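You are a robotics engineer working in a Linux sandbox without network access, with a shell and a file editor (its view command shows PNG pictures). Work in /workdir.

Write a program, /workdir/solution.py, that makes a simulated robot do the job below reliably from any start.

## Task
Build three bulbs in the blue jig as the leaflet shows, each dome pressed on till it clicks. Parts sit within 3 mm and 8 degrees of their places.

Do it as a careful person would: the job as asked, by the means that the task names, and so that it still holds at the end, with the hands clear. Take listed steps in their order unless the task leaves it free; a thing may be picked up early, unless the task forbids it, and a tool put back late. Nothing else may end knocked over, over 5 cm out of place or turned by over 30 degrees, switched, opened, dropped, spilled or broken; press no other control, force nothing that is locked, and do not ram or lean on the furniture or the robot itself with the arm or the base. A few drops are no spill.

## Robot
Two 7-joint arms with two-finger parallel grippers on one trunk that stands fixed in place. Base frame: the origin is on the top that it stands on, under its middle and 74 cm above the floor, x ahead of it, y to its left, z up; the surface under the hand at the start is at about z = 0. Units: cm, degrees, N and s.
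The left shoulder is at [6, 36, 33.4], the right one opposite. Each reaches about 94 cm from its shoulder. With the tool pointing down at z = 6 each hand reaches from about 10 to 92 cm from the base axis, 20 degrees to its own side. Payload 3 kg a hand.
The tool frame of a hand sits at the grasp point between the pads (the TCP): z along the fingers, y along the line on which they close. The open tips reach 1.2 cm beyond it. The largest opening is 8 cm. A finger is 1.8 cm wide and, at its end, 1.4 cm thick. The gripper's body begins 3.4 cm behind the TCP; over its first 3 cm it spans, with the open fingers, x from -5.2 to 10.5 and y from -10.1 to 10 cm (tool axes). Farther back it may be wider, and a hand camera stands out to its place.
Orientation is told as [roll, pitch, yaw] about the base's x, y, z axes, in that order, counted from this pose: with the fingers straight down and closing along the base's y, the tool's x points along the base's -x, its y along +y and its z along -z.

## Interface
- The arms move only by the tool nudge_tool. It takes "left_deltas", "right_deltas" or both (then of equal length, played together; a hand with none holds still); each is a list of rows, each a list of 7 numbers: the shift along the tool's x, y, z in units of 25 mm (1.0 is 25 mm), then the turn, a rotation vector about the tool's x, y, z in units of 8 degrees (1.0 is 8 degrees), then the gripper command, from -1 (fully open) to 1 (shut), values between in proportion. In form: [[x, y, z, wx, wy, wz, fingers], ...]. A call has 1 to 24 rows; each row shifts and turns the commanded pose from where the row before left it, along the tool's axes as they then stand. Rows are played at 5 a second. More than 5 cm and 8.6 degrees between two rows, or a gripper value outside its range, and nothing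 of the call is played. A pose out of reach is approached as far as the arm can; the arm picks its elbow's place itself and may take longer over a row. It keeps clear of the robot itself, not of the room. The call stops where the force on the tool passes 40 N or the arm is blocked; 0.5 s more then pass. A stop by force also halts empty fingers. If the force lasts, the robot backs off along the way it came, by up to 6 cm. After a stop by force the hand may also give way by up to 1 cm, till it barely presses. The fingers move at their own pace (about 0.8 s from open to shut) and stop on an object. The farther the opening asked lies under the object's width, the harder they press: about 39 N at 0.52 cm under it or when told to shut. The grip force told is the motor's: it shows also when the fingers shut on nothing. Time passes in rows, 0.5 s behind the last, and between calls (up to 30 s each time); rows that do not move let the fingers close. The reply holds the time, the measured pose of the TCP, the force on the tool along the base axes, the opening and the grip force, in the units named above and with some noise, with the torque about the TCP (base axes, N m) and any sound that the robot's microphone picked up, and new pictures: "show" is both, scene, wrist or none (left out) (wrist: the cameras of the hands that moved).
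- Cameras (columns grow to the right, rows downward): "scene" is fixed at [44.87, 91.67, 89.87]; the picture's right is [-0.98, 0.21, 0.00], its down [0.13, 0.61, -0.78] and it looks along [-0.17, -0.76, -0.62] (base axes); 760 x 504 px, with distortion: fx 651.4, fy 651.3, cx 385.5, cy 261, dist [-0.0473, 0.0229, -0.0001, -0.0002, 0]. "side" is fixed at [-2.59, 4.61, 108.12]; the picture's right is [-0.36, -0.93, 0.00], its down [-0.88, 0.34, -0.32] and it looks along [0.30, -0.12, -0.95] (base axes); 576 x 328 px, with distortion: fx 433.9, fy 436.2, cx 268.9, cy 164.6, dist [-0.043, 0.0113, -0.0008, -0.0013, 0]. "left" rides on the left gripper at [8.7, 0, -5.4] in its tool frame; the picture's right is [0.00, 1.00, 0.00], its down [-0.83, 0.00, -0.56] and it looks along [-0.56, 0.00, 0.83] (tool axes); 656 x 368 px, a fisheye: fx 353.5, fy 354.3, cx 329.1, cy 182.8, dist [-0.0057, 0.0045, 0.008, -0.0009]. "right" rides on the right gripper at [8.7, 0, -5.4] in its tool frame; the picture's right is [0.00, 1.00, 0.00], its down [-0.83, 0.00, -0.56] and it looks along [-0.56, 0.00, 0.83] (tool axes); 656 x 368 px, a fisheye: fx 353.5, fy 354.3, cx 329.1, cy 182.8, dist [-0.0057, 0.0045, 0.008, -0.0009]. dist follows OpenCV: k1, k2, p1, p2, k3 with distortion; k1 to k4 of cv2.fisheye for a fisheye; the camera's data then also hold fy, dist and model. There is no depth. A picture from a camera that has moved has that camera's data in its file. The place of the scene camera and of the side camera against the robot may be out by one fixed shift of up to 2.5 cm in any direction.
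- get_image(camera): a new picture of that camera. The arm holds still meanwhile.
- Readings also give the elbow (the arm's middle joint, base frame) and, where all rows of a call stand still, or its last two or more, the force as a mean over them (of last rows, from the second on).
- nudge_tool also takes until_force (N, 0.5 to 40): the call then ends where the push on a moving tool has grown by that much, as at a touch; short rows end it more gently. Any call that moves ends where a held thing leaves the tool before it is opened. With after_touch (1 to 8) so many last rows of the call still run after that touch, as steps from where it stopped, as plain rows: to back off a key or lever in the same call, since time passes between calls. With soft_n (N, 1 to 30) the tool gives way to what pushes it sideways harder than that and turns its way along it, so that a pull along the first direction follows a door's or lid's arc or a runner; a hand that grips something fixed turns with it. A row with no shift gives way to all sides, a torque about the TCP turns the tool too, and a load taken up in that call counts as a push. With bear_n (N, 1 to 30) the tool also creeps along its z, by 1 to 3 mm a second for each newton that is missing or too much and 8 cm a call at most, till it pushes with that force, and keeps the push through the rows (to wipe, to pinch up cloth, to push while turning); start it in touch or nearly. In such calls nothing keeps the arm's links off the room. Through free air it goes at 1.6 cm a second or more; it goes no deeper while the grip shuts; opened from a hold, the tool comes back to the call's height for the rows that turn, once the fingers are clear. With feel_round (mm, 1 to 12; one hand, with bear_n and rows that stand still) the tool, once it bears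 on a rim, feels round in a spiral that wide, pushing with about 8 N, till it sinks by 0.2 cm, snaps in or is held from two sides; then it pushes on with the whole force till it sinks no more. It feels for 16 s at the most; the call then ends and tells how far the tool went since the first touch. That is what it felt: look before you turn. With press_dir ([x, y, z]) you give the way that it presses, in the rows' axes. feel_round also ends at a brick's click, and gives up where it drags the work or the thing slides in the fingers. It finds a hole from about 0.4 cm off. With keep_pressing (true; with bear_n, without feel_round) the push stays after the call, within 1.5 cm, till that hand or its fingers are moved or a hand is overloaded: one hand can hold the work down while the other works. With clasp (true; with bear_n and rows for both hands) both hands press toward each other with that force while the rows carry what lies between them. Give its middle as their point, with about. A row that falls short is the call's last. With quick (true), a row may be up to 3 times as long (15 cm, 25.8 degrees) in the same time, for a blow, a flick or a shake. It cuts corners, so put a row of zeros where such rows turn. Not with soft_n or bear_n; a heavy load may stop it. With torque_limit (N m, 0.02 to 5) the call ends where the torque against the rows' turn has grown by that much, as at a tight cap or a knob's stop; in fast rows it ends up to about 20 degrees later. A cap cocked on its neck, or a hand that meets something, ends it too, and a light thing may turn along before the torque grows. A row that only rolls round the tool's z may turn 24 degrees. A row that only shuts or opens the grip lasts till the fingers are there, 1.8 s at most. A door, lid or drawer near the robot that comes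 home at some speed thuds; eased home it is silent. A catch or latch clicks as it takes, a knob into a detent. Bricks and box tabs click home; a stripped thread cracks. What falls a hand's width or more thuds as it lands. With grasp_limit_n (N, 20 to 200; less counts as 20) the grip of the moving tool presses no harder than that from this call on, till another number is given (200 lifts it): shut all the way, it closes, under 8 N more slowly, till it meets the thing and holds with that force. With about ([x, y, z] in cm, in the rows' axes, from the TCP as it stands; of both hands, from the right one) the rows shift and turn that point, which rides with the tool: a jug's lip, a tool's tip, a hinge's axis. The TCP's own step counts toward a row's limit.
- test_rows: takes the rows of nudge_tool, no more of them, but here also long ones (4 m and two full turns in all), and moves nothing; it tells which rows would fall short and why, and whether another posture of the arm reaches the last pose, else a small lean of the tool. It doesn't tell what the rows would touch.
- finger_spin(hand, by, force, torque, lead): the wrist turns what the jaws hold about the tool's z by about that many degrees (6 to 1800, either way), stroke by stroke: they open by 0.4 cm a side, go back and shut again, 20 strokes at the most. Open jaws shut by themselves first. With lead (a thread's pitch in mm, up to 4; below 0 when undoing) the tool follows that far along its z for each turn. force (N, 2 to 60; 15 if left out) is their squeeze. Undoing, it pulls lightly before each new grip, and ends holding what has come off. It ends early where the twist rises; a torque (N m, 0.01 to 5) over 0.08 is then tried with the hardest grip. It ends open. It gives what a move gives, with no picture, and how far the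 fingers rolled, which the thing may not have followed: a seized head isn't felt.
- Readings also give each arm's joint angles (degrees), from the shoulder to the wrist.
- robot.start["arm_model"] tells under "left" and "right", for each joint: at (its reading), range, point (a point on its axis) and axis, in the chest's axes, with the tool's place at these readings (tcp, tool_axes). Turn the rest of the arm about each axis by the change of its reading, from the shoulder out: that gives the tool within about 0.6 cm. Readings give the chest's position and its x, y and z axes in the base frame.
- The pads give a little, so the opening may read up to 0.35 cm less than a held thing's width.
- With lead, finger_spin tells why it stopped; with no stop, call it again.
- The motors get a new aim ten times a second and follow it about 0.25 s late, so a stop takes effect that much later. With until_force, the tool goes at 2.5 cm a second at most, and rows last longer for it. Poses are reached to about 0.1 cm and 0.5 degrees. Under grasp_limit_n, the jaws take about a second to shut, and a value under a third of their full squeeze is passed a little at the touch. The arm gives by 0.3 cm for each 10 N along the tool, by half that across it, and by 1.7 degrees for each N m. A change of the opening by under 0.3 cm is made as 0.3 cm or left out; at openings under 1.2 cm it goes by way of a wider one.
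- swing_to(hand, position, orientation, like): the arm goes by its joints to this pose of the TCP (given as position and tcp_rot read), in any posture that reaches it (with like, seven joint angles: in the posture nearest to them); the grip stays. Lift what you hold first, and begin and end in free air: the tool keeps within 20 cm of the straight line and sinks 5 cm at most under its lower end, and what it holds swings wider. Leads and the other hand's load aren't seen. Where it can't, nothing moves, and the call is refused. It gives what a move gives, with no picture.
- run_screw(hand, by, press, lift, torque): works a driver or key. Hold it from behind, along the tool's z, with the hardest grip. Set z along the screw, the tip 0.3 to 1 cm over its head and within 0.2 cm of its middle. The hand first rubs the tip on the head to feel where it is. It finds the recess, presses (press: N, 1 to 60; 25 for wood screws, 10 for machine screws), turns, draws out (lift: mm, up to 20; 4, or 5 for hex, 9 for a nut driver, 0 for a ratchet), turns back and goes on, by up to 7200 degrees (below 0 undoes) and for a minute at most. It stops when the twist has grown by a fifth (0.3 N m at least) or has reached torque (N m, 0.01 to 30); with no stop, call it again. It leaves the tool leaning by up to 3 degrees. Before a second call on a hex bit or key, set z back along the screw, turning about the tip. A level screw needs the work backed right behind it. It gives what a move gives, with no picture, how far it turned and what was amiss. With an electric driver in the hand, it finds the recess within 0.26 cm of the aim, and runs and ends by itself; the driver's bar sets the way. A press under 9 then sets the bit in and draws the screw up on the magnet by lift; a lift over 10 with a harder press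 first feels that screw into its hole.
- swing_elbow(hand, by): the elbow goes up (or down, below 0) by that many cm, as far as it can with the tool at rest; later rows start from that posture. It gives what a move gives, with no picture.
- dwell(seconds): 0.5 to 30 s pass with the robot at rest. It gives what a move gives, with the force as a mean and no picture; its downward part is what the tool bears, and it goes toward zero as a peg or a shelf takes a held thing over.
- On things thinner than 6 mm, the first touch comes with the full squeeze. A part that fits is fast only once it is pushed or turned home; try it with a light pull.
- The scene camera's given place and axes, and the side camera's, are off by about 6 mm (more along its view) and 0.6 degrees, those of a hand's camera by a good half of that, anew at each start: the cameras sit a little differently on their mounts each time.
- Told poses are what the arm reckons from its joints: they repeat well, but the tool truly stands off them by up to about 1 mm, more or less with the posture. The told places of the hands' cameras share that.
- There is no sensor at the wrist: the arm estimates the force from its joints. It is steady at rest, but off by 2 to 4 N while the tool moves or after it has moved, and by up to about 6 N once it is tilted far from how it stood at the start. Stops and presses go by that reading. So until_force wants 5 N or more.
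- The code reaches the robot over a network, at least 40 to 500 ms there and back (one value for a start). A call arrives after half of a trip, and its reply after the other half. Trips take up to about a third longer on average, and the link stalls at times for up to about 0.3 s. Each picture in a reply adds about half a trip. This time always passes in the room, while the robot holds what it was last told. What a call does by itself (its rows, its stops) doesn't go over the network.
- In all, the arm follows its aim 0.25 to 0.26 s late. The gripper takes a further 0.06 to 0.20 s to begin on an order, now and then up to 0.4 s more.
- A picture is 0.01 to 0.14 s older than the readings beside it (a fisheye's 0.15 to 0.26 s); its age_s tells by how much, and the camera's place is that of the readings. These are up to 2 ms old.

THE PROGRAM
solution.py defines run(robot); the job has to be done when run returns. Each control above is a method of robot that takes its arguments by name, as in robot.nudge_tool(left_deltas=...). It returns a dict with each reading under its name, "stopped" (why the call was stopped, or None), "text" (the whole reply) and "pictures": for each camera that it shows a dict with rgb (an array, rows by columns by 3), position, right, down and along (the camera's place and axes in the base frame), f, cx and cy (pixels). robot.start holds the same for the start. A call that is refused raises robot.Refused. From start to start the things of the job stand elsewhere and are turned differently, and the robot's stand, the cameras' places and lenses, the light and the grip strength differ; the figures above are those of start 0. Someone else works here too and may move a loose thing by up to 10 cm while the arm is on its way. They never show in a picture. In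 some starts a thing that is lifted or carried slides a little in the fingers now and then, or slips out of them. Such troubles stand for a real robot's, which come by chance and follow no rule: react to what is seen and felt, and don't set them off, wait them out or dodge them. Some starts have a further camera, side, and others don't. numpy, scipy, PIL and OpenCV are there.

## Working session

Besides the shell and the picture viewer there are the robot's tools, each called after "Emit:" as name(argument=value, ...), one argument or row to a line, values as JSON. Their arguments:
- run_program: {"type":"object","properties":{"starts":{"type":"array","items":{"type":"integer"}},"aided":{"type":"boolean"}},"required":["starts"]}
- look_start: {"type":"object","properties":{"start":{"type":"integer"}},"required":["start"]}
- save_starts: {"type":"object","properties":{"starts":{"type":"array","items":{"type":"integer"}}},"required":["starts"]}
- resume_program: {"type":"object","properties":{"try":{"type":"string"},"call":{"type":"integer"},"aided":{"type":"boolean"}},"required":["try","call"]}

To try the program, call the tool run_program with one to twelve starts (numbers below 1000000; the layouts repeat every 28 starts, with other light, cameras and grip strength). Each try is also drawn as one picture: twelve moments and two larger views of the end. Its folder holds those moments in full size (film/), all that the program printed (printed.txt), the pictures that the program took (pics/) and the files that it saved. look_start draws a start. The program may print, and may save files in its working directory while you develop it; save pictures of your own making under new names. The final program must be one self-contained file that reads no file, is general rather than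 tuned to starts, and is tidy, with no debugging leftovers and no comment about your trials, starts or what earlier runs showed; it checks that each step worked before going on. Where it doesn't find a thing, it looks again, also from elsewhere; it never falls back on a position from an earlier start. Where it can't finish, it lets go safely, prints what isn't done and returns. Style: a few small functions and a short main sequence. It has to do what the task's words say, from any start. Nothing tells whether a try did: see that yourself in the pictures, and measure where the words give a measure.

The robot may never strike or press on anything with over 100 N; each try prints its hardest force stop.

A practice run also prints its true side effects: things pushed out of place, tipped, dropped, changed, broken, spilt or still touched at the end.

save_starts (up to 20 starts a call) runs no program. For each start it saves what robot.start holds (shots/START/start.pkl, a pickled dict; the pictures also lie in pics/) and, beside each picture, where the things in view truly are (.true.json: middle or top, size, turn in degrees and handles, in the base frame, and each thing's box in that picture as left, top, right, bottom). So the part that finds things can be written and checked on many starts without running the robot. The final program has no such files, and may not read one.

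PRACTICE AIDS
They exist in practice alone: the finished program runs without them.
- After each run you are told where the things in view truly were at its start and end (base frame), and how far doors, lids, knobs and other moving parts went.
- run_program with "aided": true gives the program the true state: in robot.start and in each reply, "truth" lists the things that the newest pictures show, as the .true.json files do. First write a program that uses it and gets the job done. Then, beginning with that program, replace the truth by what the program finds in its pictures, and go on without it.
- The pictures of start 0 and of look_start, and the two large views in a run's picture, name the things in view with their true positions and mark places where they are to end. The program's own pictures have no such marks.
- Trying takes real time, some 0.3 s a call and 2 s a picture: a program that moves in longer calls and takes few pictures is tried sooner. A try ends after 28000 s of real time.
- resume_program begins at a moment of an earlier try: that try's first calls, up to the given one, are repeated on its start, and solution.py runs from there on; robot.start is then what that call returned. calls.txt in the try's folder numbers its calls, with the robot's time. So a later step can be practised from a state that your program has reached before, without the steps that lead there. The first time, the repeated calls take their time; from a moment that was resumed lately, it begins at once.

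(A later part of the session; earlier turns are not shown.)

```bash
cd /workdir && cat src/70_plan.py src/75_look.py
```

```text
# ---------------------------------------------------------------- planning how a part is carried

class Grasp:
    """A way to hold a part: the tool's pose in the part's frame."""

    def __init__(self, kind, tool, play):
        self.kind, self.tool = kind, tool
        self.width = kind.width if kind is not DRIVER else np.abs(tool[:2, 1]) @ [1.6, 0.9]
        self.opening = min(self.width + play, 8.0)
        self.load = carried(inv(tool), kind.balls)


class Plan:
    """An arm, a part and a grasp, the part's goal (in a socket or on the top) and the postures above both ends."""

    def __init__(self, cost, arm, part, grasp, goal, socket, pick, place):
        self.cost, self.arm, self.part, self.grasp = cost, arm, part, grasp
        self.goal, self.socket, self.pick, self.place = goal, socket, pick, place
        self.over = above_goal(goal @ grasp.tool, part.kind, goal, grasp.load)


def grasps(bench, part, step, leans, play=2.1):
    """The grasps whose fingers close level and point downward."""
    for angle, lean in grid(range(0, 360, step), leans):
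        R, grip = pointing(angle, lean), part.kind.grip - abs(lean) / 60 * (part.kind is DRIVER)
        tcp = -0.6 * (part.kind.width < 2) * R[:, 2] * [1, 1, 0] + (grip + np.abs(R[2]) @ [0.9, 0, 1.2]) * Z
        T = part.T @ pose(tcp, R)
        if abs(T[2, 1]) < 0.2 and T[2, 2] < -0.45:
            short = bench.floor(part.middle) + 0.2 - lowest(carried(T, finger_balls(0)))
            yield Grasp(part.kind, inv(part.T) @ shifted(T, max(short, 0) * Z), play)


def fitting_grasps(bench, part):
    step, leans = (180, [0]) if part.kind is DRIVER else (15, [0, 18, -18])
    return list(grasps(bench, part, step, leans)) if part.upright else []


def shifting_grasps(bench, part):
    step, leans = 15, [0, 18, -18, 29, -29, 40, 50, 55]
    if not part.upright:
        step, leans = 90, [25, 33, 40, 50, 60, -25, -33, -40, tilt_of(part.T), -tilt_of(part.T)]
    return [grasp for play in ((2.1,) if bench.margin == ROOMY else (2.1, 0.9)) for grasp in grasps(bench, part, step, leans, play)]


def above(T, *needs):
    """T raised till each of the sets of balls, given in the tool's frame, is over its height."""
    return shifted(T, max(height - lowest(carried(T, balls)) for balls, height in needs) * Z)


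def above_part(T):
    return above(T, (hand_balls(8), LOOSE_HEIGHT + TRAVEL_MARGIN))


def above_goal(T, kind, goal, load):
    under = goal[2, 3] + (0 if goal[2, 3] < 1 else 4.0 if kind is DRIVER else 1.9 if kind is BODY else 1.1)
    return above(T, (hand_balls(8), max(goal[2, 3] + kind.height + 1.0, LOOSE_HEIGHT)), (load, under + 1.7))


def room_on_way(T, top, hand, solids, load=np.zeros((0, 4))):
    """The least gap to the solids on the way straight up from T to top."""
    way = np.array([between(T, top, share) for share in np.linspace(0, 1, 5)])
    over_top = lowest(carried(T, hand[:len(PALM)])) - 0.1
    return min(clearance(carried(way, np.vstack([hand, load])), solids, 2.0).min(), over_top)


def visit(arm, T, top, hand, solids, margin, load=np.zeros((0, 4))):
    """The posture at top from which the tool can go straight down to T, and its cost."""
    room = room_on_way(T, top, hand, solids, load)
    if room < margin or clearance(carried(T, hand), arm.keep_out) < 0:
        return None, np.inf
    q, cost = arm.posture([top, T], hand, solids)
    return q, cost + 1.5 * max(1.5 - room, 0) + (180 - tilt_of(T)) / 24


def pick_posture(arm, bench, part, grasp):
    T = part.T @ grasp.tool
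    return visit(arm, T, above_part(T), hand_balls(grasp.opening), bench.solids([part]), bench.margin)


def place_posture(arm, bench, part, grasp, goal, socket):
    T = goal @ grasp.tool
    solids = bench.solids([part] + ([] if socket is None else bench.bulbs[socket]))
    load = grasp.load[carried(T, grasp.load)[:, 2] > (0 if socket is None else 5.5)]
    top, hand = above_goal(T, part.kind, goal, grasp.load), hand_balls(min(grasp.width + 1.4, 8))
    return visit(arm, T, top, hand, solids, bench.margin, load)


def unhandiness(arm, T):
    """A quick guess at what the arm's posture costs with the tool at T."""
    out = T[:3, 3] - arm.base
    return (abs(wrap(yaw_of(-T[:3, 0]) - yaw_of(out))) / 120 + abs(np.hypot(*out[:2]) - 52) / 25
            + (180 - tilt_of(T)) / 24)


def risk(arm, part, grasp):
    """The cost of taking a driver askew, and of a grasp like one that has failed."""
    missed = sum(other is arm and gap(T, part.T @ grasp.tool)[1] < 20 for other, T in part.missed)
    askew = (part.kind is DRIVER) * (abs(grasp.tool[0, 1]) + 3 * abs(grasp.tool[0, 1] * grasp.tool[1, 1]))
    return askew + (4 * missed if missed < 2 else np.inf)


def best_plan(bench, part, options, enough=4, later=lambda goal: 0):
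    """The cheapest of the first few options (arm, grasp, goal, socket, extra cost) that can be carried out."""
    def guess(option):
        arm, grasp, goal, _, extra = option
        return extra + unhandiness(arm, part.T @ grasp.tool) + unhandiness(arm, goal @ grasp.tool)

    picks, places, plans = {}, {}, []
    for arm, grasp, goal, socket, extra in sorted((option for option in options if option[-1] < np.inf), key=guess):
        if (arm, grasp) not in picks:
            picks[arm, grasp] = pick_posture(arm, bench, part, grasp)
        pick, pick_cost = picks[arm, grasp]
        if pick is None:
            continue
        key = arm, tuple((goal @ grasp.tool).round(2).flat)
        if key not in places:
            places[key] = place_posture(arm, bench, part, grasp, goal, socket)
        place, place_cost = places[key]
        if place is not None and later(goal) < np.inf:
            cost = pick_cost + place_cost + extra + later(goal) + np.abs(pick - place)[2:6].max() / 100
            plans.append(Plan(cost, arm, part, grasp, goal, socket, pick, place))
            if sum(max(3 / max(plan.cost, 3), 0.15) for plan in plans) >= enough:
                break
    return min(plans, key=lambda plan: plan.cost, default=None)


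def plan_fitting(arms, bench, part, sockets, enough=4):
    """A plan that takes the part straight to one of the sockets."""
    turns = [0] if part.kind is DRIVER else [0, 180] if part.kind is BODY else range(0, 360, 30)
    goals = [(bench.seat(part.kind, socket) @ pose(rotation=turn(Z, angle)), socket) for socket in sockets for angle in turns]
    holds = [(arm, grasp, risk(arm, part, grasp)) for arm in arms for grasp in fitting_grasps(bench, part)]
    return best_plan(bench, part, [(arm, grasp, *goal, cost) for arm, grasp, cost in holds for goal in goals], enough)


def free_spots(arms, bench, part, count=10):
    """Places on the bare top with room round them, each with its cost."""
    spots = grid(np.arange(12, 47, 2), bench.jig[1, 3] + np.arange(-50, 51, 2), [0])
    solids = bench.solids([part]) + [drum(pose(arm.base), 14, (0, 20)) for arm in arms]
    solids.append(box(bench.jig, (-14, 14), (-5, 5), (0, 11)))
    room = clearance(np.stack([balls_of(spots + z * Z, 0) for z in (1, 6)], 1), solids, 10.0)
    off_reach = np.min([np.abs(np.linalg.norm(spots - arm.base, axis=1) - 52) for arm in arms], 0)
    cost = (10 - room) / 2 + off_reach / 20 + np.linalg.norm(spots - part.middle, axis=1) / 40
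    cost[room < 4.5] = np.inf
    for _ in range(count):
        best = cost.argmin()
        if np.isfinite(cost[best]):
            yield spots[best], cost[best]
        cost[np.linalg.norm(spots - spots[best], axis=1) < 7] = np.inf


def plan_shifting(arms, bench, part, rest=np.eye(4), enough=4):
    """A plan that sets the part down, upright or at rest as given, on a free spot from which it can go on."""
    holds = []
    for arm in arms:
        ranked = sorted(((arm, grasp, risk(arm, part, grasp)) for grasp in shifting_grasps(bench, part)),
                        key=lambda hold: hold[2] + unhandiness(arm, part.T @ hold[1].tool))
        holds += islice((hold for hold in ranked if pick_posture(arm, bench, part, hold[1])[0] is not None), 10)
    without, costs = bench.but(margin=ROOMY, parts=[other for other in bench.parts if other is not part]), {}

    def later(goal):
        there = Part(part.kind, goal)
        key = tuple((goal[:3, 3] if there.upright and part.kind is not DRIVER else goal).round(1).flat)
        if key not in costs:
            plan = (plan_fitting_later(arms, without, there) if there.upright
                    else plan_shifting(arms, without, there, enough=0))
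            costs[key] = plan.cost if plan else np.inf
        return costs[key]

    goals = [(stood(rest, part.kind, spot, angle, 0), cost)
             for spot, cost in free_spots(arms, bench, part) for angle in range(0, 360, 30)]
    return best_plan(bench, part, [(arm, grasp, goal, None, cost + more) for arm, grasp, cost in holds
                                   for goal, more in goals], enough, later)


def plan_freeing(arms, bench, part):
    """A plan that stands the part on a free spot, or else lays it where there is room to stand it up."""
    plan = plan_shifting(arms, bench, part)
    if plan or part.upright:
        return plan
    return plan_shifting(arms, bench, part, shifted(part.T, -bench.floor(part.middle) * Z), 1)


def plan_fitting_later(arms, bench, part):
    """How the part could be fitted when its turn comes, with the bodies standing in the jig."""
    stage = KINDS.index(part.kind)
    later = bench.but(parts=[other for other in bench.parts if KINDS.index(other.kind) > stage],
                      bulbs=[bulb or [Part(BODY, bench.seat(BODY, i))] for i, bulb in enumerate(bench.bulbs)])
    return plan_fitting(arms, later, part, [i for i, bulb in enumerate(bench.bulbs) if len(bulb) <= stage], 0)


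def plans_for(arms, bench, kind):
    """What might be done next to get a part of this kind into the jig, the most fitting first."""
    sockets, benches = bench.open_sockets(kind), (bench, bench.but(margin=TIGHT))
    others = [part for part in bench.parts if part.kind is not kind]
    for part in others if kind is BODY else []:      # what the bodies would box in is taken away beforehand
        near = (np.abs(apply(inv(bench.jig), part.middle)[:2]) < [PITCH + 18, 18]).all()
        if near and not plan_fitting_later(arms, bench, part):
            yield from (plan_freeing(arms, b, part) for b in benches)
    parts = sorted(bench.loose(kind), key=lambda part: np.linalg.norm(part.middle - bench.jig[:3, 3]))
    yield from (plan_fitting(arms, bench, part, sockets) for part in parts)
    wanted = np.array([part.middle for part in parts] + [bench.seat(BODY, i)[:3, 3] for i in sockets])
    away = {part: np.linalg.norm(wanted - part.middle, axis=1).min() for part in others if not part.moved}
    in_the_way = [part for part in sorted(away, key=away.get) if away[part] < 14]
    yield from (plan_freeing(arms, b, part) for b in benches for part in parts + in_the_way)


def choose_plan(arms, bench, kind):
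    return next(filter(None, plans_for(arms, bench, kind)), None)
# ---------------------------------------------------------------- looking round

def go(arm, bench, q, T):
    arm.other.park(bench.solids())
    arm.travel(q, bench.solids(), T)


def from_above(swivel, tilt, R):
    return abs(swivel) / 120 + tilt / 12


def look_at(arms, bench, point, distance, dislike=from_above):
    """A picture of the point by the arm that can take it best, or None."""
    point = np.array(point, float)
    options = [(*arm.viewpoint(point, distance, bench.solids(), dislike), arm) for arm in arms]
    for _, q, T, arm in sorted(options, key=lambda option: option[0] + option[3].parked):
        if q is not None:
            try:
                go(arm, bench, q, T)
            except Stuck:
                continue
            view = arm.look()
            arm.hide_robot(view)
            return view
    return None


def find_jig(arms, bench):
    """Looks along the bench for a blue oblong, and makes sure of it from right above."""
    views = []
    for y, distance in ((-20, 55), (10, 50), (-45, 50), (-20, 42), (40, 50), (-70, 50)):
        views += filter(None, [look_at(arms, bench, [30, y, 0], distance)])
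        jig, score = guess_jig(views)
        view = score > 0.3 and look_at(arms, bench, jig[:3, 3], 42)
        if view:
            views.append(view)
            jig, match = fit_jig(view, guess_jig([view])[0], [1, 1, 0.5, 0.5, 0.5, 3], (10, 6, 4, 3, 2))
            if match > 0.7:
                return bench.set_jig(jig)
    raise Stuck('the jig was not found')


def calibrate(arm, bench):
    """Learns from pictures of the jig how the hand's camera sits, and where the jig is. Gives the match."""
    views = []
    for wanted, distance in ((-90, 20), (0, 27), (90, 20)):
        def dislike(swivel, tilt, R):
            return abs(swivel - wanted) / 30 + np.degrees(np.arccos(-R[2, 2])) / 15

        tries = (look_at([arm], bench, apply(bench.jig, 2 * Z), distance + more, dislike) for more in (0, 8, 20))
        views += islice(filter(None, tries), 1)
    views = [view for view in views if view.shows(view.project(apply(bench.jig, grid([-9, 9], [0], [2])))).any()]
    if not views:
        return 0
    mount, jig, match = fit_mount(views, bench.jig)
    if match > 0.6:
        arm.mount = mount
        bench.set_jig(jig)
    return match


def survey(arms, bench):
    """Finds the jig, the things round it and the parts."""
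    find_jig(arms, bench)
    for arm in sorted(arms, key=lambda arm: -abs(bench.jig[1, 3] - arm.base[1])):
        calibrate(arm, bench)
    points = [(x, bench.jig[1, 3] + y, 0) for x, y in ((18, -36), (40, -36), (40, 0), (18, 0), (18, 40), (40, 40))]
    views = list(filter(None, (look_at(arms, bench, point, 42) for point in points)))
    bench.find_fixtures(views)
    for view in views:
        bench.notice(view)
    search(arms, bench, KINDS, bench.jig[:3, 3], 36)


def search(arms, bench, kinds, near, distance, dislike=from_above):
    """Looks at what has not been seen, the nearest first, till no part of these kinds is missing."""
    robot = [*MAST[:1], *(drum(pose(arm.base), 9, (0, 9)) for arm in arms)]
    wanted = bench.within(CELLS) & (clearance(balls_of(CELLS.reshape(-1, 3), 0)[:, None], robot + bench.fixed)
                                    > 0).reshape(CELLS.shape[:2])
    remote = np.linalg.norm(CELLS - near, axis=-1)
    for _ in range(14):
        wanted &= ~bench.seen
        need = cv2.GaussianBlur(wanted.astype(np.float32), (0, 0), 7) * wanted
        if need.max() < 0.1 or all(bench.missing(kind) <= 0 for kind in kinds):
            return
        point = CELLS.reshape(-1, 3)[((need > 0.1) * (need + 0.3) / (remote + 15)).argmax()]
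        wanted &= np.linalg.norm(CELLS - point, axis=-1) > 7
        view = look_at(arms, bench, point, distance, dislike)
        if view:
            bench.notice(view)


def search_anew(arms, bench, kind, near):
    """Goes over the whole bench for a part that is missing, and then once more from the side."""
    for distance, slant in ((36, 0), (30, 24)):
        if bench.missing(kind) > 0:
            bench.seen[:] = False
            search(arms, bench, [kind], near, distance, lambda swivel, tilt, R: abs(swivel) / 120 + abs(tilt - slant) / 12)


def inspect(arms, bench, part):
    """Takes a close look at a loose part, and forgets it if it isn't there."""
    def dislike(swivel, tilt, R):
        return abs(swivel) / 120 + (abs(tilt - 24) / 10 if part.kind is DRIVER else tilt / 12 + 3 * (tilt > 20))

    for distance in (16, 21, 26, 33, 42)[part.kind is not BODY or not part.upright:]:
        view = look_at(arms, bench, part.middle, distance, dislike)
        if view is None:
            continue
        part.distance = np.inf
        bench.notice(view)
        if part not in bench.parts:
            return
        part.inspected = np.isfinite(part.distance)
        if part.inspected and part.kind is BODY and part.upright:
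            angle = pocket_turn(view, part.T)
            part.T, part.inspected = part.T @ pose(rotation=turn(Z, angle or 0)), angle is not None
        if part.inspected:
            return
    bench.parts.remove(part)
```

```bash
cd /workdir && cat src/78_close.py src/80_act.py src/90_main.py dev/log.py
```

```text
# ---------------------------------------------------------------- measuring at close range

def hide_nearer(view, bench, point, but=()):
    for part in sum(bench.bulbs, bench.parts):
        if part not in but and np.linalg.norm(part.middle - view.eye) < np.linalg.norm(point - view.eye):
            view.hide(part.hull)


def refit(view, bench, part):
    """Looks for the part where it was last seen. Whether it is there, as far as the picture can tell."""
    hide_nearer(view, bench, part.middle, [part])
    if view.shows(view.project(part.hull)).mean() < 0.6:
        return True
    if part.kind is DRIVER:
        new = fit_driver(view, part.T, (-4, 0, 4))
    else:
        new = fit_white_part(view, part.kind, part.T)
    if new is None or new.match < (0.8 if part.kind is DRIVER else 0.55):
        return False
    part.T = new.T
    return True


def fit_held_white_part(view, tool, held, width):
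    """A dome gives a little in the grip, and any part may have slid down."""
    def shape(eye):
        edges = held.kind.edges(eye)
        x, y, _ = apply(T, edges[:, 0]).T
        return edges[(x > 0) | (np.abs(y) < width / 2 + 0.1)]

    to_camera = inv(view.T) @ tool @ np.diag([1, min((width + 0.15) / held.kind.width, 1), 1, 1])
    spread, best = [0.3, 0.1, 0.3, 1, 0.01 if held.kind is DOME else 5, 0.01], (held.T, 0)
    for slide in np.arange(0, 1.7 if held.kind is BODY else 1, 0.4):
        T = shifted(held.T, -slide * tool[2, :3])
        x, match, _ = fit_edges([(view, view.grey, shape)], lambda x: [to_camera @ twist(x) @ T], spread, (14, 9, 5, 3, 2))
        if match > best[1] + 0.05:
            best = twist(x) @ T, match
    return best


def fit_held_driver(view, tool, held):
    """The picture can't tell how far off the driver is, so it is taken to have slid along the fingers only."""
    pinch = pose([0, 0, 0.9])
    fits = []
    for angle in range(-24, 25, 3):
        match, T, pixel = match_driver(view, [tool @ pinch @ pose(rotation=turn(Y, angle)) @ inv(pinch) @ held.T], 0.8, 22)
        fits.append((match - 0.01 * (angle != 0) - 0.001 * abs(angle), T, pixel))
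    match, T, pixel = max(fits, key=lambda fit: fit[0])
    if T is None:
        return held.T, 0
    T, eye, sight = inv(tool) @ T, apply(inv(tool), view.eye), view.rays(pixel) @ tool[:3, :3]
    middle = apply(T, DRIVER.middle)
    return shifted(T, eye + sight * (middle[0] - eye[0]) / sight[0] - middle), match


def measure_held(arm, view):
    """Finds how the part really sits between the fingers."""
    if not arm.holds:
        raise Stuck(f'the {arm.held.kind.name} has slipped out of the fingers')
    if arm.held.kind is DRIVER:
        T, match = fit_held_driver(view, arm.tool, arm.held)
    else:
        T, match = fit_held_white_part(view, arm.tool, arm.held, arm.width)
    arm.held.match = match
    if match > (0.75 if arm.held.kind is DRIVER else 0.45):
        arm.held.T = T


def measure_seat(view, bench, socket):
    """How far the socket, or the rim of the body in it, is from where it was thought to be."""
    bulb = bench.bulbs[socket]
    hide_nearer(view, bench, bench.seat(BODY, socket)[:3, 3], bulb)
    if bulb:
        old, point = bulb[0].T, BODY.height * Z
        new, match, _ = fit_pose(view, body_edges, old, [0.3, 0.3, 0.3, 0.5, 0.5, 0.01], (9, 5, 3, 2), pivot=BODY.height)
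    else:
        old, point = bench.jig, [(socket - 1) * PITCH, 0, 3.1]
        new, match = fit_jig(view, old, [0.3, 0.3, 0.15, 0.3, 0.3, 1], (9, 5, 3, 2))
    return (apply(new, point) - apply(old, point)) * (match > 0.4)
# ---------------------------------------------------------------- handling the parts

# For each kind: how far above its seat it meets the socket's edge, where the lowering ends, how far above
# its seat it may stop and still be in, and how far the fingers open to let it go.
FITS = {BODY: (1.9, -0.5, 0.6, 7.2), DRIVER: (0.9, 0.3, 0.55, 1.25),
        PLATE: (0.9, -0.4, 0.4, 1.7), DOME: (0.65, -0.4, 0.4, 7.2)}
FEELING = np.array([(0, 0), (0, 0), (0.2, 0), (-0.2, 0), (0, 0.18), (0, -0.18), (0.4, 0), (-0.4, 0)])
LEDGE = 7.15        # inside a seated body, the fingers have room to open only above this height


def at_height(T, z):
    return shifted(T, (z - T[2, 3]) * Z)


def approach(arm, T):
    """Goes level till it is over T, and then down to it. Whether something has stopped it."""
    arm.move(at_height(T, arm.sent[2, 3]))
    return arm.move(T, 1.0, until_force=8)


def feel(arm, T, force=6):
    """Goes slowly down to T, or till it touches. Whether it has touched."""
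    return arm.move(T, 0.3, until_force=force)


def lift(arm, height):
    arm.move(at_height(arm.sent, height))


def let_go(arm, opening):
    arm.held = None
    arm.grip(opening)


def take(arm, part, grasp):
    """From right above the part: goes down and grips it."""
    if approach(arm, part.T @ grasp.tool):
        raise Stuck(f'something is in the way to the {part.kind.name}')
    arm.grip(0)
    if not 0.8 * part.kind.width - 0.1 < arm.width < max(grasp.width, part.kind.width) + 0.3:
        raise Stuck(f'the fingers have missed the {part.kind.name}')
    arm.held = Part(part.kind, inv(arm.tool) @ part.T)


def pick(bench, plan):
    arm, part = plan.arm, plan.part
    top = above_part(part.T @ plan.grasp.tool)
    part.inspected = False
    part.missed.append((arm, top))
    arm.grip(plan.grasp.opening)
    go(arm, bench, plan.pick, top)
    view = arm.look()
    arm.hide_robot(view)
    if not refit(view, bench, part):
        raise Stuck(f"the {part.kind.name} isn't where it was")
    take(arm, part, plan.grasp)
    part.missed.clear()
    bench.parts.remove(part)
    lift(arm, top[2, 3])


def carry(bench, plan):
    plan.arm.travel(plan.place, bench.solids(), plan.over)


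def set_down(bench, plan):
    arm, part, height = plan.arm, plan.part, plan.arm.sent[2, 3]
    measure_held(arm, arm.look())
    T = plan.goal @ inv(arm.held.T)
    if part.kind is DRIVER or lowest(carried(T, hand_balls(arm.width))) < 0.2:
        T = plan.goal @ plan.grasp.tool
    if not approach(arm, shifted(T, 1.5 * Z)):
        feel(arm, shifted(T, -0.7 * Z))
    part.T, part.moved, part.inspected, part.distance = plan.goal, True, False, np.inf
    bench.parts.append(part)
    let_go(arm, plan.grasp.opening)
    lift(arm, height)


def aim(bench, plan):
    """The tool's pose with the part in its seat, from a picture that shows both."""
    arm = plan.arm
    view = arm.look()
    measure_held(arm, view)
    if gap(inv(arm.held.T), plan.grasp.tool)[1] > 14:
        raise Stuck(f'the {arm.held.kind.name} has turned in the fingers')
    arm.hide_robot(view)
    view.hide(apply(arm.tool, arm.held.hull))
    return shifted(plan.goal, measure_seat(view, bench, plan.socket)) @ inv(arm.held.T)


def lower_in(bench, plan):
    """Lowers the part into its socket. Where it stops on the edge, it looks again and tries a little aside."""
    arm, height = plan.arm, plan.arm.sent[2, 3]
    edge_height, end, allowed, _ = FITS[plan.part.kind]
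    for aside in FEELING:
        T = aim(bench, plan)
        T = shifted(T, aside @ unit(T[:3, :2].T * [1, 1, 0]))
        if not approach(arm, shifted(T, (edge_height + 0.7) * Z)):
            feel(arm, shifted(T, end * Z))
        if arm.tool[2, 3] - T[2, 3] < allowed:
            return T
        lift(arm, height)
    raise Stuck(f"the {plan.part.kind.name} doesn't go in")


def insert(bench, plan):
    arm, part, height = plan.arm, plan.part, plan.arm.sent[2, 3]
    arm.sounds.clear()
    T = lower_in(bench, plan)
    if part.kind is DRIVER:
        arm.move(above(T, (finger_balls(0), LEDGE)))
    plan.goal = at_height(pose((T @ arm.held.T)[:3, 3], plan.goal[:3, :3]), part.kind.seat)
    part.T, bench.unchecked = bench.seat(part.kind, plan.socket), plan
    bench.bulbs[plan.socket].append(part)
    let_go(arm, FITS[part.kind][3])
    lift(arm, height)


def press(bench, plan):
    """Presses on the part with shut fingers, on a dome till it clicks. How far it stands above its seat."""
    arm, kind = plan.arm, plan.part.kind
    if gap(arm.sent, plan.over)[0] > 3:
        go(arm, bench, plan.place, plan.over)
    R = arm.sent[:3, :3]
    T = pose(apply(plan.goal, kind.height * Z) - R @ [0.9 * np.clip(-R[2, 0] * 10, -1, 1), 0, 1.2], R)
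    arm.grip(0)
    approach(arm, shifted(T, 0.7 * Z))
    for force in (20, 28, 34) if kind is DOME else (6,):
        touched = feel(arm, shifted(T, -(0.3 + force / 25) * Z), force)
        proud = arm.tool[2, 3] - T[2, 3] if touched else -1.0
        if arm.heard('snap') or abs(proud) > 0.3:
            break
    lift(arm, plan.over[2, 3])
    return proud


def body_in_socket(bench, plan):
    """Looks into the seated body. How far its pins are turned from the jig's line, or None if it isn't there."""
    def dislike(swivel, tilt, R):
        return abs(swivel) / 120 + tilt / 5

    for distance in (16, 22, 30):
        view = look_at([plan.arm], bench, apply(plan.goal, 4 * Z), distance, dislike)
        body = view and fit_white_part(view, BODY, plan.goal, 0.2)
        angle = body and pocket_turn(view, body.T)
        if angle is not None and np.linalg.norm(body.middle - plan.part.middle) < 0.6:
            return angle
    return None


def check(bench, plan):
    """Makes sure that the part last put in sits right, and takes it out again if it doesn't."""
    arm, part = plan.arm, plan.part
    if part.kind is BODY:
        angle = body_in_socket(bench, plan)
        part.T = pose(part.T[:3, 3], turn(Z, angle or 0) @ bench.jig[:3, :3])
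        sits, proud = angle is not None and abs(angle) < 5, 0
    else:
        proud = press(bench, plan)
        sits = arm.heard('snap') if part.kind is DOME else abs(proud) < 0.25
    if not sits:
        arm.grip(plan.grasp.opening if part.kind.width > 2 else 1.9)
        go(arm, bench, plan.place, plan.over)
    bench.unchecked = None
    if not sits:
        bench.bulbs[plan.socket].pop()
        part.T = shifted(plan.goal, max(proud, 0) / 2 * Z)
        take(arm, part, plan.grasp)
        raise Stuck(f"the {part.kind.name} doesn't sit right")
# ---------------------------------------------------------------- the job

def rise(arm):
    """Takes the hand and its load straight up, clear of all parts."""
    top = above(arm.sent, (np.vstack([hand_balls(8), arm.load]), LOOSE_HEIGHT + 2))
    if arm.sent[2, 3] < 15:
        with suppress(Stuck):
            lift(arm, max(top[2, 3], arm.sent[2, 3] + 3))


def put_aside(arm, bench):
    """Stands what the hand holds on a free spot."""
    part, grasp = Part(arm.held.kind, arm.tool @ arm.held.T), Grasp(arm.held.kind, inv(arm.held.T), 2.1)
    goals = [(stood(rest, part.kind, spot, angle, 0), cost + 10 * (tilt_of(rest) > 20))
             for spot, cost in free_spots([arm, arm.other], bench, part)
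             for rest, _ in part.kind.rests for angle in range(0, 360, 30)]
    for goal, _ in sorted(goals, key=lambda goal: goal[1] + unhandiness(arm, goal[0] @ grasp.tool)):
        q, cost = place_posture(arm, bench, part, grasp, goal, None)
        if q is not None:
            plan = Plan(cost, arm, part, grasp, goal, None, None, q)
            carry(bench, plan)
            return set_down(bench, plan)
    raise Stuck(f'there is no place for the {part.kind.name}')


def free_hands(arms, bench):
    """Gets both hands empty and up in the free."""
    for arm in arms:
        if not arm.holds:
            let_go(arm, min(arm.width + 0.45, 8) if arm.width > arm.opening + 0.3 else arm.opening)
        rise(arm)
        if arm.holds:
            put_aside(arm, bench)


def advance(arms, bench, kind):
    """Takes the next step toward a part of this kind in each socket."""
    if bench.unchecked:
        return check(bench, bench.unchecked)
    if not bench.loose(kind):
        search_anew(arms, bench, kind, bench.jig[:3, 3])
    plan = choose_plan(arms, bench, kind)
    if plan is None:
        raise Impasse(f'no {kind.name} can be brought into the jig')
    if not plan.part.inspected:
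        return inspect(arms, bench, plan.part)
    pick(bench, plan)
    carry(bench, plan)
    (set_down if plan.socket is None else insert)(bench, plan)


def recover(arms, bench):
    """After a step has failed: frees the hands and looks for what may have got lost."""
    where = min((arm.tool[:3, 3] for arm in arms if not arm.parked), key=lambda p: p[2], default=bench.jig[:3, 3])
    free_hands(arms, bench)
    bench.seen[:] = False
    search(arms, bench, KINDS, where, 36)


def fit_all(arms, bench, kind):
    failed = False
    for _ in range(60):
        try:
            if failed:
                recover(arms, bench)
            if not bench.open_sockets(kind) and not bench.unchecked:
                return
            advance(arms, bench, kind)
            failed = False
        except Stuck:
            failed = True
    raise Impasse(f'a {kind.name} could not be fitted')


def withdraw(arms, bench):
    for _ in range(3):
        with suppress(Stuck):
            free_hands(arms, bench)
            for arm in arms:
                arm.park(bench.solids())
            return


def run(robot):
    reading, bench = dict(robot.start), Bench()
    arms = left, right = Arm(robot, reading, 'left'), Arm(robot, reading, 'right')
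    left.other, right.other = right, left
    try:
        for arm in arms:
            lift(arm, max(arm.sent[2, 3], 36))
        withdraw(arms, bench)
        survey(arms, bench)
        for kind in KINDS:
            fit_all(arms, bench, kind)
    except (Stuck, Impasse) as trouble:
        print('Not finished:', trouble, [len(bulb) for bulb in bench.bulbs])
    withdraw(arms, bench)


# ======== dev logging
import pickle, time, traceback, builtins
np.set_printoptions(precision=2, suppress=True, linewidth=220)
LIMIT = 1600
_LOG = open('log.txt', 'w'); _ST = {'clock': 0, 'truth': None, 'n': 0, 'calls': 0, 'tag': []}; _T0 = time.time()
def log(*a): builtins.print('%4d %6.1f' % (_ST['calls'], _ST['clock']), '  ' * len(_ST['tag']), *a, file=_LOG, flush=True)
def fmt(a):
    if isinstance(a, Part): return '<%s %s yaw%.0f tilt%.1f m%.2f d%.0f>' % (a.kind.name, a.T[:3, 3], yaw_of(a.T[:3, 0]), tilt_of(a.T), a.match, a.distance)
    if isinstance(a, Kind): return a.name
    if isinstance(a, Arm): return a.name
    if isinstance(a, Plan): return '<plan %s %s cost%.1f sock%s goal%s g%s>' % (a.arm.name, fmt(a.part), a.cost, a.socket, a.goal[:3, 3], rotvec(a.grasp.tool[:3, :3] @ DOWN).round())
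    if isinstance(a, np.ndarray) and a.shape == (4, 4): return 'T%s%s' % (a[:3, 3], rotvec(a[:3, :3] if a[2, 2] > 0 else a[:3, :3] @ DOWN).round(1))
    if isinstance(a, (View, Bench)) or callable(a): return ''
    if isinstance(a, (list, tuple)): return '' if a and isinstance(a[0], (Arm, View)) else '[' + ' '.join(fmt(x) for x in a) + ']'
    if isinstance(a, float): return '%.2f' % a
    return str(a)
def _wrap(name, enter):
    f = globals().get(name)
    if f is None: return
    def g(*a, **k):
        if enter: log(name, *[fmt(x) for x in a])
        _ST['tag'].append(name); t = time.process_time()
        try: r = f(*a, **k)
        except Stuck as e: log('STUCK', e); raise
        finally: _ST['tag'].pop()
        if r is not None or not enter: log('=' if enter else name + ' =', fmt(r), '(%.1fs)' % (time.process_time() - t) if time.process_time() - t > 3 else '')
        return r
    globals()[name] = g
for _n in 'find_jig calibrate search inspect pick set_down insert check recover put_aside'.split(): _wrap(_n, True)
for _n in 'fit_mount pocket_turn press'.split(): _wrap(_n, False)
_call = Arm.call
_TR = open('trace.txt', 'w'); _CALLS = open('calls.pkl', 'wb')
def _c(self, control, **a):
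    q0 = self.joints
    if _ST['clock'] > LIMIT: raise SystemExit
    try: r = _call(self, control, **a)
    except Stuck as e:
        log('REFUSED', control, self.name, 'from', fmt(self.tool), q0, 'to', np.array(a.get('position')), np.array(a.get('like')), 'other', self.other.joints, 'w', self.width); raise
    _ST['calls'] += 1; _ST['clock'] = r.get('clock', _ST['clock'])
    pickle.dump((control, a, {k: v for k, v in r.items() if k not in ('pictures', 'text')}), _CALLS); _CALLS.flush()
    rows = a.get(self.name + '_deltas')
    what = ('n%d g%.2f ' % (len(rows), 4 - 4 * rows[0][6]) + ' '.join('%s=%s' % (k[:5], v) for k, v in a.items() if 'deltas' not in k)) if rows else ('off%.0f' % np.abs(self.joints - a['like']).max() if 'like' in a else '')
    builtins.print('%4d %6.1f' % (_ST['calls'], _ST['clock']), '/'.join(_ST['tag'][-1:]), self.name[0], control[:5], what, fmt(self.tool), 'w%.2f' % self.width, 'F', self.told(self.name + '_ft_force').round(0), self.joints.round() if 'like' in a else '', str(r.get('stopped') or '')[:18], r.get('heard') or '', file=_TR, flush=True)
    if r.get('stopped') or r.get('heard'): log('!', str(r.get('stopped'))[11:17], str(r.get('stopped'))[30:70].replace('the force on the tool changed', 'F'), r.get('heard') or '', self.tool[:3, 3], 'w', self.width, 'foot %.2f' % (self.tool @ self.held.T)[2, 3] if self.held else '')
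    if control == 'get_image':
        _ST['n'] += 1; tr = r.get('truth'); tr = tr['things'] if isinstance(tr, dict) else tr
        pickle.dump(dict(pic=r['pictures'][self.name], p=self.tool[:3, 3], R=self.tool[:3, :3], arm=self.name, w=self.width, truth=tr, q=self.joints, qo=self.other.joints,
                         mount=self.mount, tag='/'.join(_ST['tag']), held=self.held and (self.held.kind.name, self.held.T)), open('v%03d.pkl' % _ST['n'], 'wb'))
        _ST['truth'] = tr
        log('pic', _ST['n'], self.name[0], fmt(self.tool))
    return r
Arm.call = _c
_run = run
def run(robot):
    try: _run(robot)
    except Exception: log(traceback.format_exc()); raise
    finally: log('real', time.time() - _T0, 'cpu', time.process_time())
_route = Arm.route
def _r2(self, goal, solids):
    try: return _route(self, goal, solids)
    except Stuck: log('NO ROUTE', self.name, self.joints, goal, self.chain.tool(np.array([self.joints, goal]))[:, :3, 3].ravel()); raise
Arm.route = _r2

def _true(kind, near):
    ts = [t for t in _ST['truth'] or [] if t['name'].endswith(kind.name)]
    t = min(ts, key=lambda t: np.linalg.norm(np.array(t['centre']) - near), default=None)
    return t
def _err(part, T):
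    c = apply(T, part.kind.height / 2 * Z); t = _true(part.kind, c)
    if t is None: return np.full(3, np.nan), ''
    return c - t['centre'], 'tilt %.1f/%s yaw %.0f/%s' % (tilt_of(T), t.get('tilt'), yaw_of(T[:3, 0]), t.get('yaw'))
_refit = refit
def refit(view, bench, part):
    old = part.T; r = _refit(view, bench, part); e, n = _err(part, part.T)
    log('REFIT', part.kind.name, r, 'moved', part.T[:3, 3] - old[:3, 3], 'err', e, n); return r
_mh = measure_held
def measure_held(arm, view):
    old = arm.held.T; _mh(arm, view); e, n = _err(arm.held, arm.tool @ arm.held.T); e0, _ = _err(arm.held, arm.tool @ old); _ST['he'] = e; _ST['R'] = arm.tool[:3, :3]
    log('HELD', arm.held.kind.name, 'm%.2f w%.2f' % (arm.held.match, arm.width), 'prior err', e0 @ _ST['R'], 'err', e @ _ST['R'], n)
_ms = measure_seat
def measure_seat(view, bench, socket):
    r = _ms(view, bench, socket); est = bench.seat(BODY, socket)[:3, 3] + r + 3.4 * Z
    t = _true(BODY, est) if bench.bulbs[socket] else None
    tc = np.array(t['centre']) if t else np.array([round(bench.jig[0, 3] - .2) + .2, round(bench.jig[1, 3]) - (socket - 1) * PITCH, 4.6])
    log('SEAT shift', r, 'err', (est - tc) @ _ST['R'], 'REL', (est - tc - _ST['he']) @ _ST['R']); return r
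def _dump(name, arms, bench):
    P = lambda p: (p.kind.name, p.T, p.match, p.distance)
    pickle.dump(dict(jig=bench.jig,tray=bench.tray,fixed=bench.fixed,screens=bench.screens,seen=bench.seen,parts=[P(p) for p in bench.parts],bulbs=[[P(p) for p in b] for b in bench.bulbs],mounts=[a.mount for a in arms],failed=[a.failed for a in arms]),open(name,'wb'))
_cp = choose_plan
def choose_plan(arms, bench, kind):
    _dump('last.pkl', arms, bench); t = time.process_time(); r = _cp(arms, bench, kind)
    if time.process_time() - t > 15: log('NOTE plan%.0fs' % (time.process_time() - t))
    return r
_fa = fit_all
def fit_all(arms, bench, kind):
    if kind is BODY:
        _dump('bench.pkl', arms, bench)
    log('=====', kind.name, [len(bench.loose(k)) for k in KINDS]); _fa(arms, bench, kind)
```

```bash
cd /workdir && head -50 runs/022_start128/log.txt | cut -c1-200; echo; sed -n 1,40p runs/022_start128/trace.txt | cut -c1-170
```

```text
   7   11.6  find_jig  
  11   16.9    pic 1 r T[ 33.51 -17.65  45.74][-10.1  33.3  32.5]
  14   20.3    pic 2 r T[ 33.01 -44.81  32.71][  5.4  34.  -17.3]
  14   20.3  calibrate left 
  20   32.9    pic 3 l T[ 29.84 -38.98  12.82][-16.8  34.6 138.2]
  25   43.0    pic 4 l T[ 30.69 -36.83  18.99][-17.4  24.3 -20.1]
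  32   60.2    pic 5 l T[ 27.91 -37.42  11.97][-35.1  27.2  69.4]
  32   60.2    fit_mount = [T[ 0.29  0.15 -0.15][0. 0. 0.] T[ 29.21 -43.16  -0.04][ -0.    0.  -90.2] 0.88] 
  32   60.2  = 0.88 (5.3s)
  32   60.2  calibrate right 
  32   60.2    NO ROUTE left [  43.8   52.6   28.4   96.9  -38.8   -1.7 -193.2] [-80. -10.   0. 105.   0.  65.   0.] [ 28.   -37.41  12.05  15.9   92.09  54.38]
  32   60.2    NO ROUTE left [  43.8   52.6   28.4   96.9  -38.8   -1.7 -193.2] [-80. -10.   0. 105.   0.  65.   0.] [ 28.   -37.41  12.05  15.9   92.09  54.38]
  32   60.2    NO ROUTE left [  43.8   52.6   28.4   96.9  -38.8   -1.7 -193.2] [-80. -10.   0. 105.   0.  65.   0.] [ 28.   -37.41  12.05  15.9   92.09  54.38]
  32   60.2    NO ROUTE left [  43.8   52.6   28.4   96.9  -38.8   -1.7 -193.2] [-80. -10.   0. 105.   0.  65.   0.] [ 28.   -37.41  12.05  15.9   92.09  54.38]
  32   60.2    NO ROUTE left [  43.8   52.6   28.4   96.9  -38.8   -1.7 -193.2] [-80. -10.   0. 105.   0.  65.   0.] [ 28.   -37.41  12.05  15.9   92.09  54.38]
  32   60.2    NO ROUTE left [  43.8   52.6   28.4   96.9  -38.8   -1.7 -193.2] [-80. -10.   0. 105.   0.  65.   0.] [ 28.   -37.41  12.05  15.9   92.09  54.38]
  32   60.2    NO ROUTE left [  43.8   52.6   28.4   96.9  -38.8   -1.7 -193.2] [-80. -10.   0. 105.   0.  65.   0.] [ 28.   -37.41  12.05  15.9   92.09  54.38]
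  32   60.2    NO ROUTE left [  43.8   52.6   28.4   96.9  -38.8   -1.7 -193.2] [-80. -10.   0. 105.   0.  65.   0.] [ 28.   -37.41  12.05  15.9   92.09  54.38]
  32   60.2    NO ROUTE left [  43.8   52.6   28.4   96.9  -38.8   -1.7 -193.2] [-80. -10.   0. 105.   0.  65.   0.] [ 28.   -37.41  12.05  15.9   92.09  54.38]
  32   60.2  = 0 (18.7s)
  32   60.2  NO ROUTE left [  43.8   52.6   28.4   96.9  -38.8   -1.7 -193.2] [-80. -10.   0. 105.   0.  65.   0.] [ 28.   -37.41  12.05  15.9   92.09  54.38]
  32   60.2  NO ROUTE left [  43.8   52.6   28.4   96.9  -38.8   -1.7 -193.2] [-80. -10.   0. 105.   0.  65.   0.] [ 28.   -37.41  12.05  15.9   92.09  54.38]
  32   60.2  NO ROUTE left [  43.8   52.6   28.4   96.9  -38.8   -1.7 -193.2] [-80. -10.   0. 105.   0.  65.   0.] [ 28.   -37.41  12.05  15.9   92.09  54.38]
  37   96.6  pic 6 l T[ 38.15 -39.38  32.71][-33.5  22.1 109.3]
  43  107.7  pic 7 r T[ 21.62 -45.32  32.69][  9.2  33.5 -29.9]
  46  111.5  pic 8 r T[19.5   0.87 32.72][-21.   30.   67.8]
  49  115.0  pic 9 r T[43.04 -0.22 32.72][-13.1  32.6  42.8]
  49  115.0  search   [body driver plate dome] [ 29.21 -43.16  -0.  ] 36
  52  124.2    pic 10 r T[ 46.63 -45.44  28.27][  4.   34.2 -12.5]
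  55  129.8    pic 11 r T[ 10.92 -57.64  28.19][ 23.3  29.  -74.8]
  58  134.4    pic 12 r T[ 27.06 -63.88  28.23][ 16.1  31.9 -51.5]
  61  138.9    pic 13 r T[ 47.64 -26.15  28.18][-4.  34.3 12.9]
  64  143.2    pic 14 r T[ 50.92 -69.63  28.26][ 11.   33.1 -35.5]
  64  143.2  ===== body [3, 3, 3, 3]
  64  143.2  inspect   <driver [ 16.83 -31.48   0.  ] yaw-163 tilt0.0 m0.92 d44>
  68  155.2    pic 15 r T[ 22.94 -28.96  12.11][-9.  45.6 21.4]
  68  155.2  pick  <plan left <driver [ 17.1  -31.83   0.  ] yaw-160 tilt0.0 m0.92 d22> cost17.5 sockNone goal[46.   -1.16  0.  ] g[-83.   0. 160.]>
  76  174.7    pic 16 l T[ 17.57 -31.72  10.48][-9.5 54.4 18.7]
  76  174.7    REFIT driver True moved [0.31 0.22 0.  ] err [ 0.01 -0.12  0.  ] tilt 0.0/0 yaw -160/-160.0
  82  187.7  set_down  <plan left <driver [ 17.41 -31.62   0.  ] yaw-160 tilt0.0 m0.92 d22> cost17.5 sockNone goal[46.   -1.16  0.  ] g[-83.   0. 160.]>
  84  188.8    pic 17 l T[46.47 -1.42  8.99][ 14.3  53.8 -27.8]
  84  188.8    HELD driver m0.80 w0.86 prior err [0.06 0.02 0.  ] err [ 0.06 -0.11 -0.14] tilt 0.4/0 yaw 150/150.0
  87  194.7    ! row 8  F by as much  [46.43 -1.49  2.96] w 0.86 foot 0.10
  89  197.5  inspect   <body [ 33.25 -36.97  -0.05] yaw0 tilt0.0 m0.78 d39>
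  93  202.9    pic 18 l T[ 37.19 -35.4   11.65][-6.1 33.7 19.9]
  93  202.9    pocket_turn = -28.00 
  93  202.9  pick  <plan right <body [ 33.71 -36.91  -0.13] yaw-28 tilt0.0 m0.96 d21> cost6.8 sock1 goal[ 29.21 -43.16   1.2 ] g[ 0. -0. 15.]>
 101  220.1    pic 19 r T[ 33.73 -36.9   10.15][ -0.1   0.1 -12.8]
 101  220.1    REFIT body True moved [-0.17 -0.05 -0.32] err [-0.16 -0.16 -0.45] tilt 0.0/0 yaw -28/-28.0
 106  228.8  insert  <plan right <body [ 33.54 -36.96  -0.45] yaw-28 tilt0.0 m0.96 d21> cost6.8 sock1 goal[ 29.21 -43.16   1.2 ] g[ 0. -0. 15.]>

   1    0.8  l nudge n1 g8.00  T[55.53 -7.13 35.98][0. 0. 0.] w8.00 F [ 0. -1.  0.]   
   2    1.6  r nudge n1 g8.00  T[ 43.69 -50.34  36.02][0. 0. 0.] w8.00 F [ 0. -2.  0.]   
   3    2.5  l nudge n1 g8.00 grasp=25 T[55.53 -7.14 35.99][0. 0. 0.] w8.00 F [ 0. -1.  0.]   
   4    3.2  r nudge n1 g8.00 grasp=25 T[ 43.7  -50.35  36.01][0. 0. 0.] w8.00 F [ 0. -2.  0.]   
   5    5.5  l swing off0 T[48.1  36.09 46.26][-0.   0.1 20.2] w8.00 F [ 0. -1. -1.] [ -0. -25.   0. 125.   0.  80.  20.]  
   6    9.2  l swing off3 T[15.99 92.07 54.38][ 13.9 -16.4  79.2] w8.00 F [ 0. -4. -2.] [-77. -10.  -3. 105.  -1.  65.   1.]  
   7   11.6  r swing off3 T[ 15.84 -92.1   54.41][-13.8 -16.6 -79.1] w8.00 F [ 1. -2. -0.] [-77. -10.  -3. 105.  -0.  65.   0.]  
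   8   13.4 find_jig r swing off1 T[ 35.83 -65.77  46.29][ -0.1  -0.1 -65. ] w8.00 F [ 0. -1. -1.] [-44. -25.  -1. 125.  -0.  80.  20.]  
   9   15.8 find_jig r swing off0 T[ 33.49 -17.61  45.75][-10.3  33.2  32.7] w8.00 F [ 1. -2. -1.] [ 14. -19.  17. 117.   2. 115.  -5.]  
  10   16.9 find_jig r dwell  T[ 33.51 -17.65  45.74][-10.1  33.3  32.5] w8.00 F [ 1. -2. -1.]   
  11   16.9 find_jig r get_i  T[ 33.51 -17.65  45.74][-10.1  33.3  32.5] w8.00 F [ 1. -2. -1.]   
  12   19.2 find_jig r swing off0 T[ 33.01 -44.83  32.71][  5.5  34.  -17.3] w8.00 F [-1. -2. -1.] [-15. -23.  -3. 142.  -1.  96.   1.]  
  13   20.3 find_jig r dwell  T[ 33.01 -44.81  32.71][  5.4  34.  -17.3] w8.00 F [-0. -2. -0.]   
  14   20.3 find_jig r get_i  T[ 33.01 -44.81  32.71][  5.4  34.  -17.3] w8.00 F [-0. -2. -0.]   
  15   23.7 calibrate r swing off3 T[ 15.86 -92.09  54.36][-13.9 -16.5 -79.1] w8.00 F [ 2. -1. -1.] [-77. -10.  -3. 105.  -1.  65.   0.]  
  16   27.8 calibrate l swing off1 T[48.16 36.07 46.26][   0.     0.2 -100.1] w8.00 F [ 0. -0. -0.] [   1.  -25.   -1.  125.   -0.   80. -100.]  
  17   30.2 calibrate l swing off1 T[ 29.83 -39.04  42.78][-16.8  34.8 138.1] w8.00 F [-1.  0.  1.] [  44.   32.   37.   76.  -18.   48. -138.]  
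  18   31.8 calibrate l swing off2 T[ 29.84 -38.98  12.8 ][-16.8  34.6 138.2] w8.00 F [-2.  1.  2.] [  50.   51.   24.   88.  -29.   17. -130.]  
  19   32.9 calibrate l dwell  T[ 29.84 -38.98  12.82][-16.8  34.6 138.2] w8.00 F [-2.  1.  2.]   
  20   32.9 calibrate l get_i  T[ 29.84 -38.98  12.82][-16.8  34.6 138.2] w8.00 F [-2.  1.  2.]   
  21   35.8 calibrate l swing off1 T[ 29.87 -38.97  29.68][-16.4  34.4 138.3] w8.00 F [-1.  0.  2.] [  44.   37.   35.   88.  -23.   33. -134.]  
  22   40.7 calibrate l swing off1 T[ 30.69 -36.81  36.  ][-17.1  24.4 -19.8] w8.00 F [ 0. -1.  0.] [64. 47. -1. 47. 30. 87. 41.]  
  23   41.9 calibrate l swing off1 T[ 30.71 -36.84  18.99][-17.6  24.5 -20.1] w8.00 F [-1.  0.  1.] [66. 51. -1. 65. 34. 68. 30.]  
  24   43.0 calibrate l dwell  T[ 30.69 -36.83  18.99][-17.4  24.3 -20.1] w8.00 F [-0.  0.  0.]   
  25   43.0 calibrate l get_i  T[ 30.69 -36.83  18.99][-17.4  24.3 -20.1] w8.00 F [-0.  0.  0.]   
  26   47.8 calibrate l swing off1 T[ 30.66 -36.83  27.95][-17.4  24.2 -20.1] w8.00 F [ 0. -1. -1.] [65. 46. -1. 60. 32. 76. 35.]  
  27   54.2 calibrate l swing off8 T[ 38.93 -19.55  90.1 ][-88.5 -13.   60.4] w8.00 F [-4.  0.  1.] [  39.    1.   22.   70.  -36.   30. -207.]  
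  28   55.6 calibrate l swing off7 T[ 38.89 -19.56  94.04][-90.4  -6.8  66.8] w8.00 F [-6. -0.  0.] [  42.    8.   24.   55.  -37.   38. -204.]  
  29   58.2 calibrate l swing off3 T[ 27.84 -37.48  16.07][-34.8  26.8  69.4] w8.00 F [-3.  1.  2.] [  41.   48.   32.   99.  -37.    2. -194.]  
  30   59.1 calibrate l swing off4 T[ 27.9  -37.44  11.98][-35.2  27.3  69.4] w8.00 F [-2.  0.  2.] [  44.   53.   28.   97.  -39.   -2. -193.]  
  31   60.2 calibrate l dwell  T[ 27.91 -37.42  11.97][-35.1  27.2  69.4] w8.00 F [-2.  0.  2.]   
  32   60.2 calibrate l get_i  T[ 27.91 -37.42  11.97][-35.1  27.2  69.4] w8.00 F [-2.  0.  2.]   
  33   88.8  l swing off1 T[ 27.96 -37.41  16.01][-35.1  27.2  69.5] w8.00 F [-2.  0.  2.] [  40.   49.   33.   99.  -39.    2. -193.]  
  34   93.4  l swing off6 T[ 28.17 -36.36  82.89][ 41.3 -80.7 126.6] w8.00 F [-4. -1.  0.] [  67.   28.   -1.   57.  -34.  -19. -191.]  
  35   95.5  l swing off3 T[ 38.17 -39.37  32.71][-33.5  22.2 109.4] w8.00 F [-2. -0.  2.] [  63.   35.    4.   81.   -4.   30. -177.]  
  36   96.6  l dwell  T[ 38.15 -39.38  32.71][-33.5  22.1 109.3] w8.00 F [-2.  0.  2.]   
  37   96.6  l get_i  T[ 38.15 -39.38  32.71][-33.5  22.1 109.3] w8.00 F [-2.  0.  2.]   
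  38   98.6  l swing off1 T[ 38.12 -39.42  41.71][-33.6  22.2 109.3] w8.00 F [-2.  1.  0.] [  62.   32.    6.   72.   -5.   41. -177.]  
  39  101.2  l swing off1 T[48.1  36.03 46.26][ -0.2  -0.1 -99.8] w8.00 F [ 0. -1. -0.] [   1.  -25.   -1.  125.   -0.   80. -100.]  
  40  104.4  l swing off3 T[15.84 92.08 54.37][ 13.7 -16.7  79.1] w8.00 F [ 1. -1. -0.] [-77. -10.  -2. 105.  -0.  65.   0.]  
```

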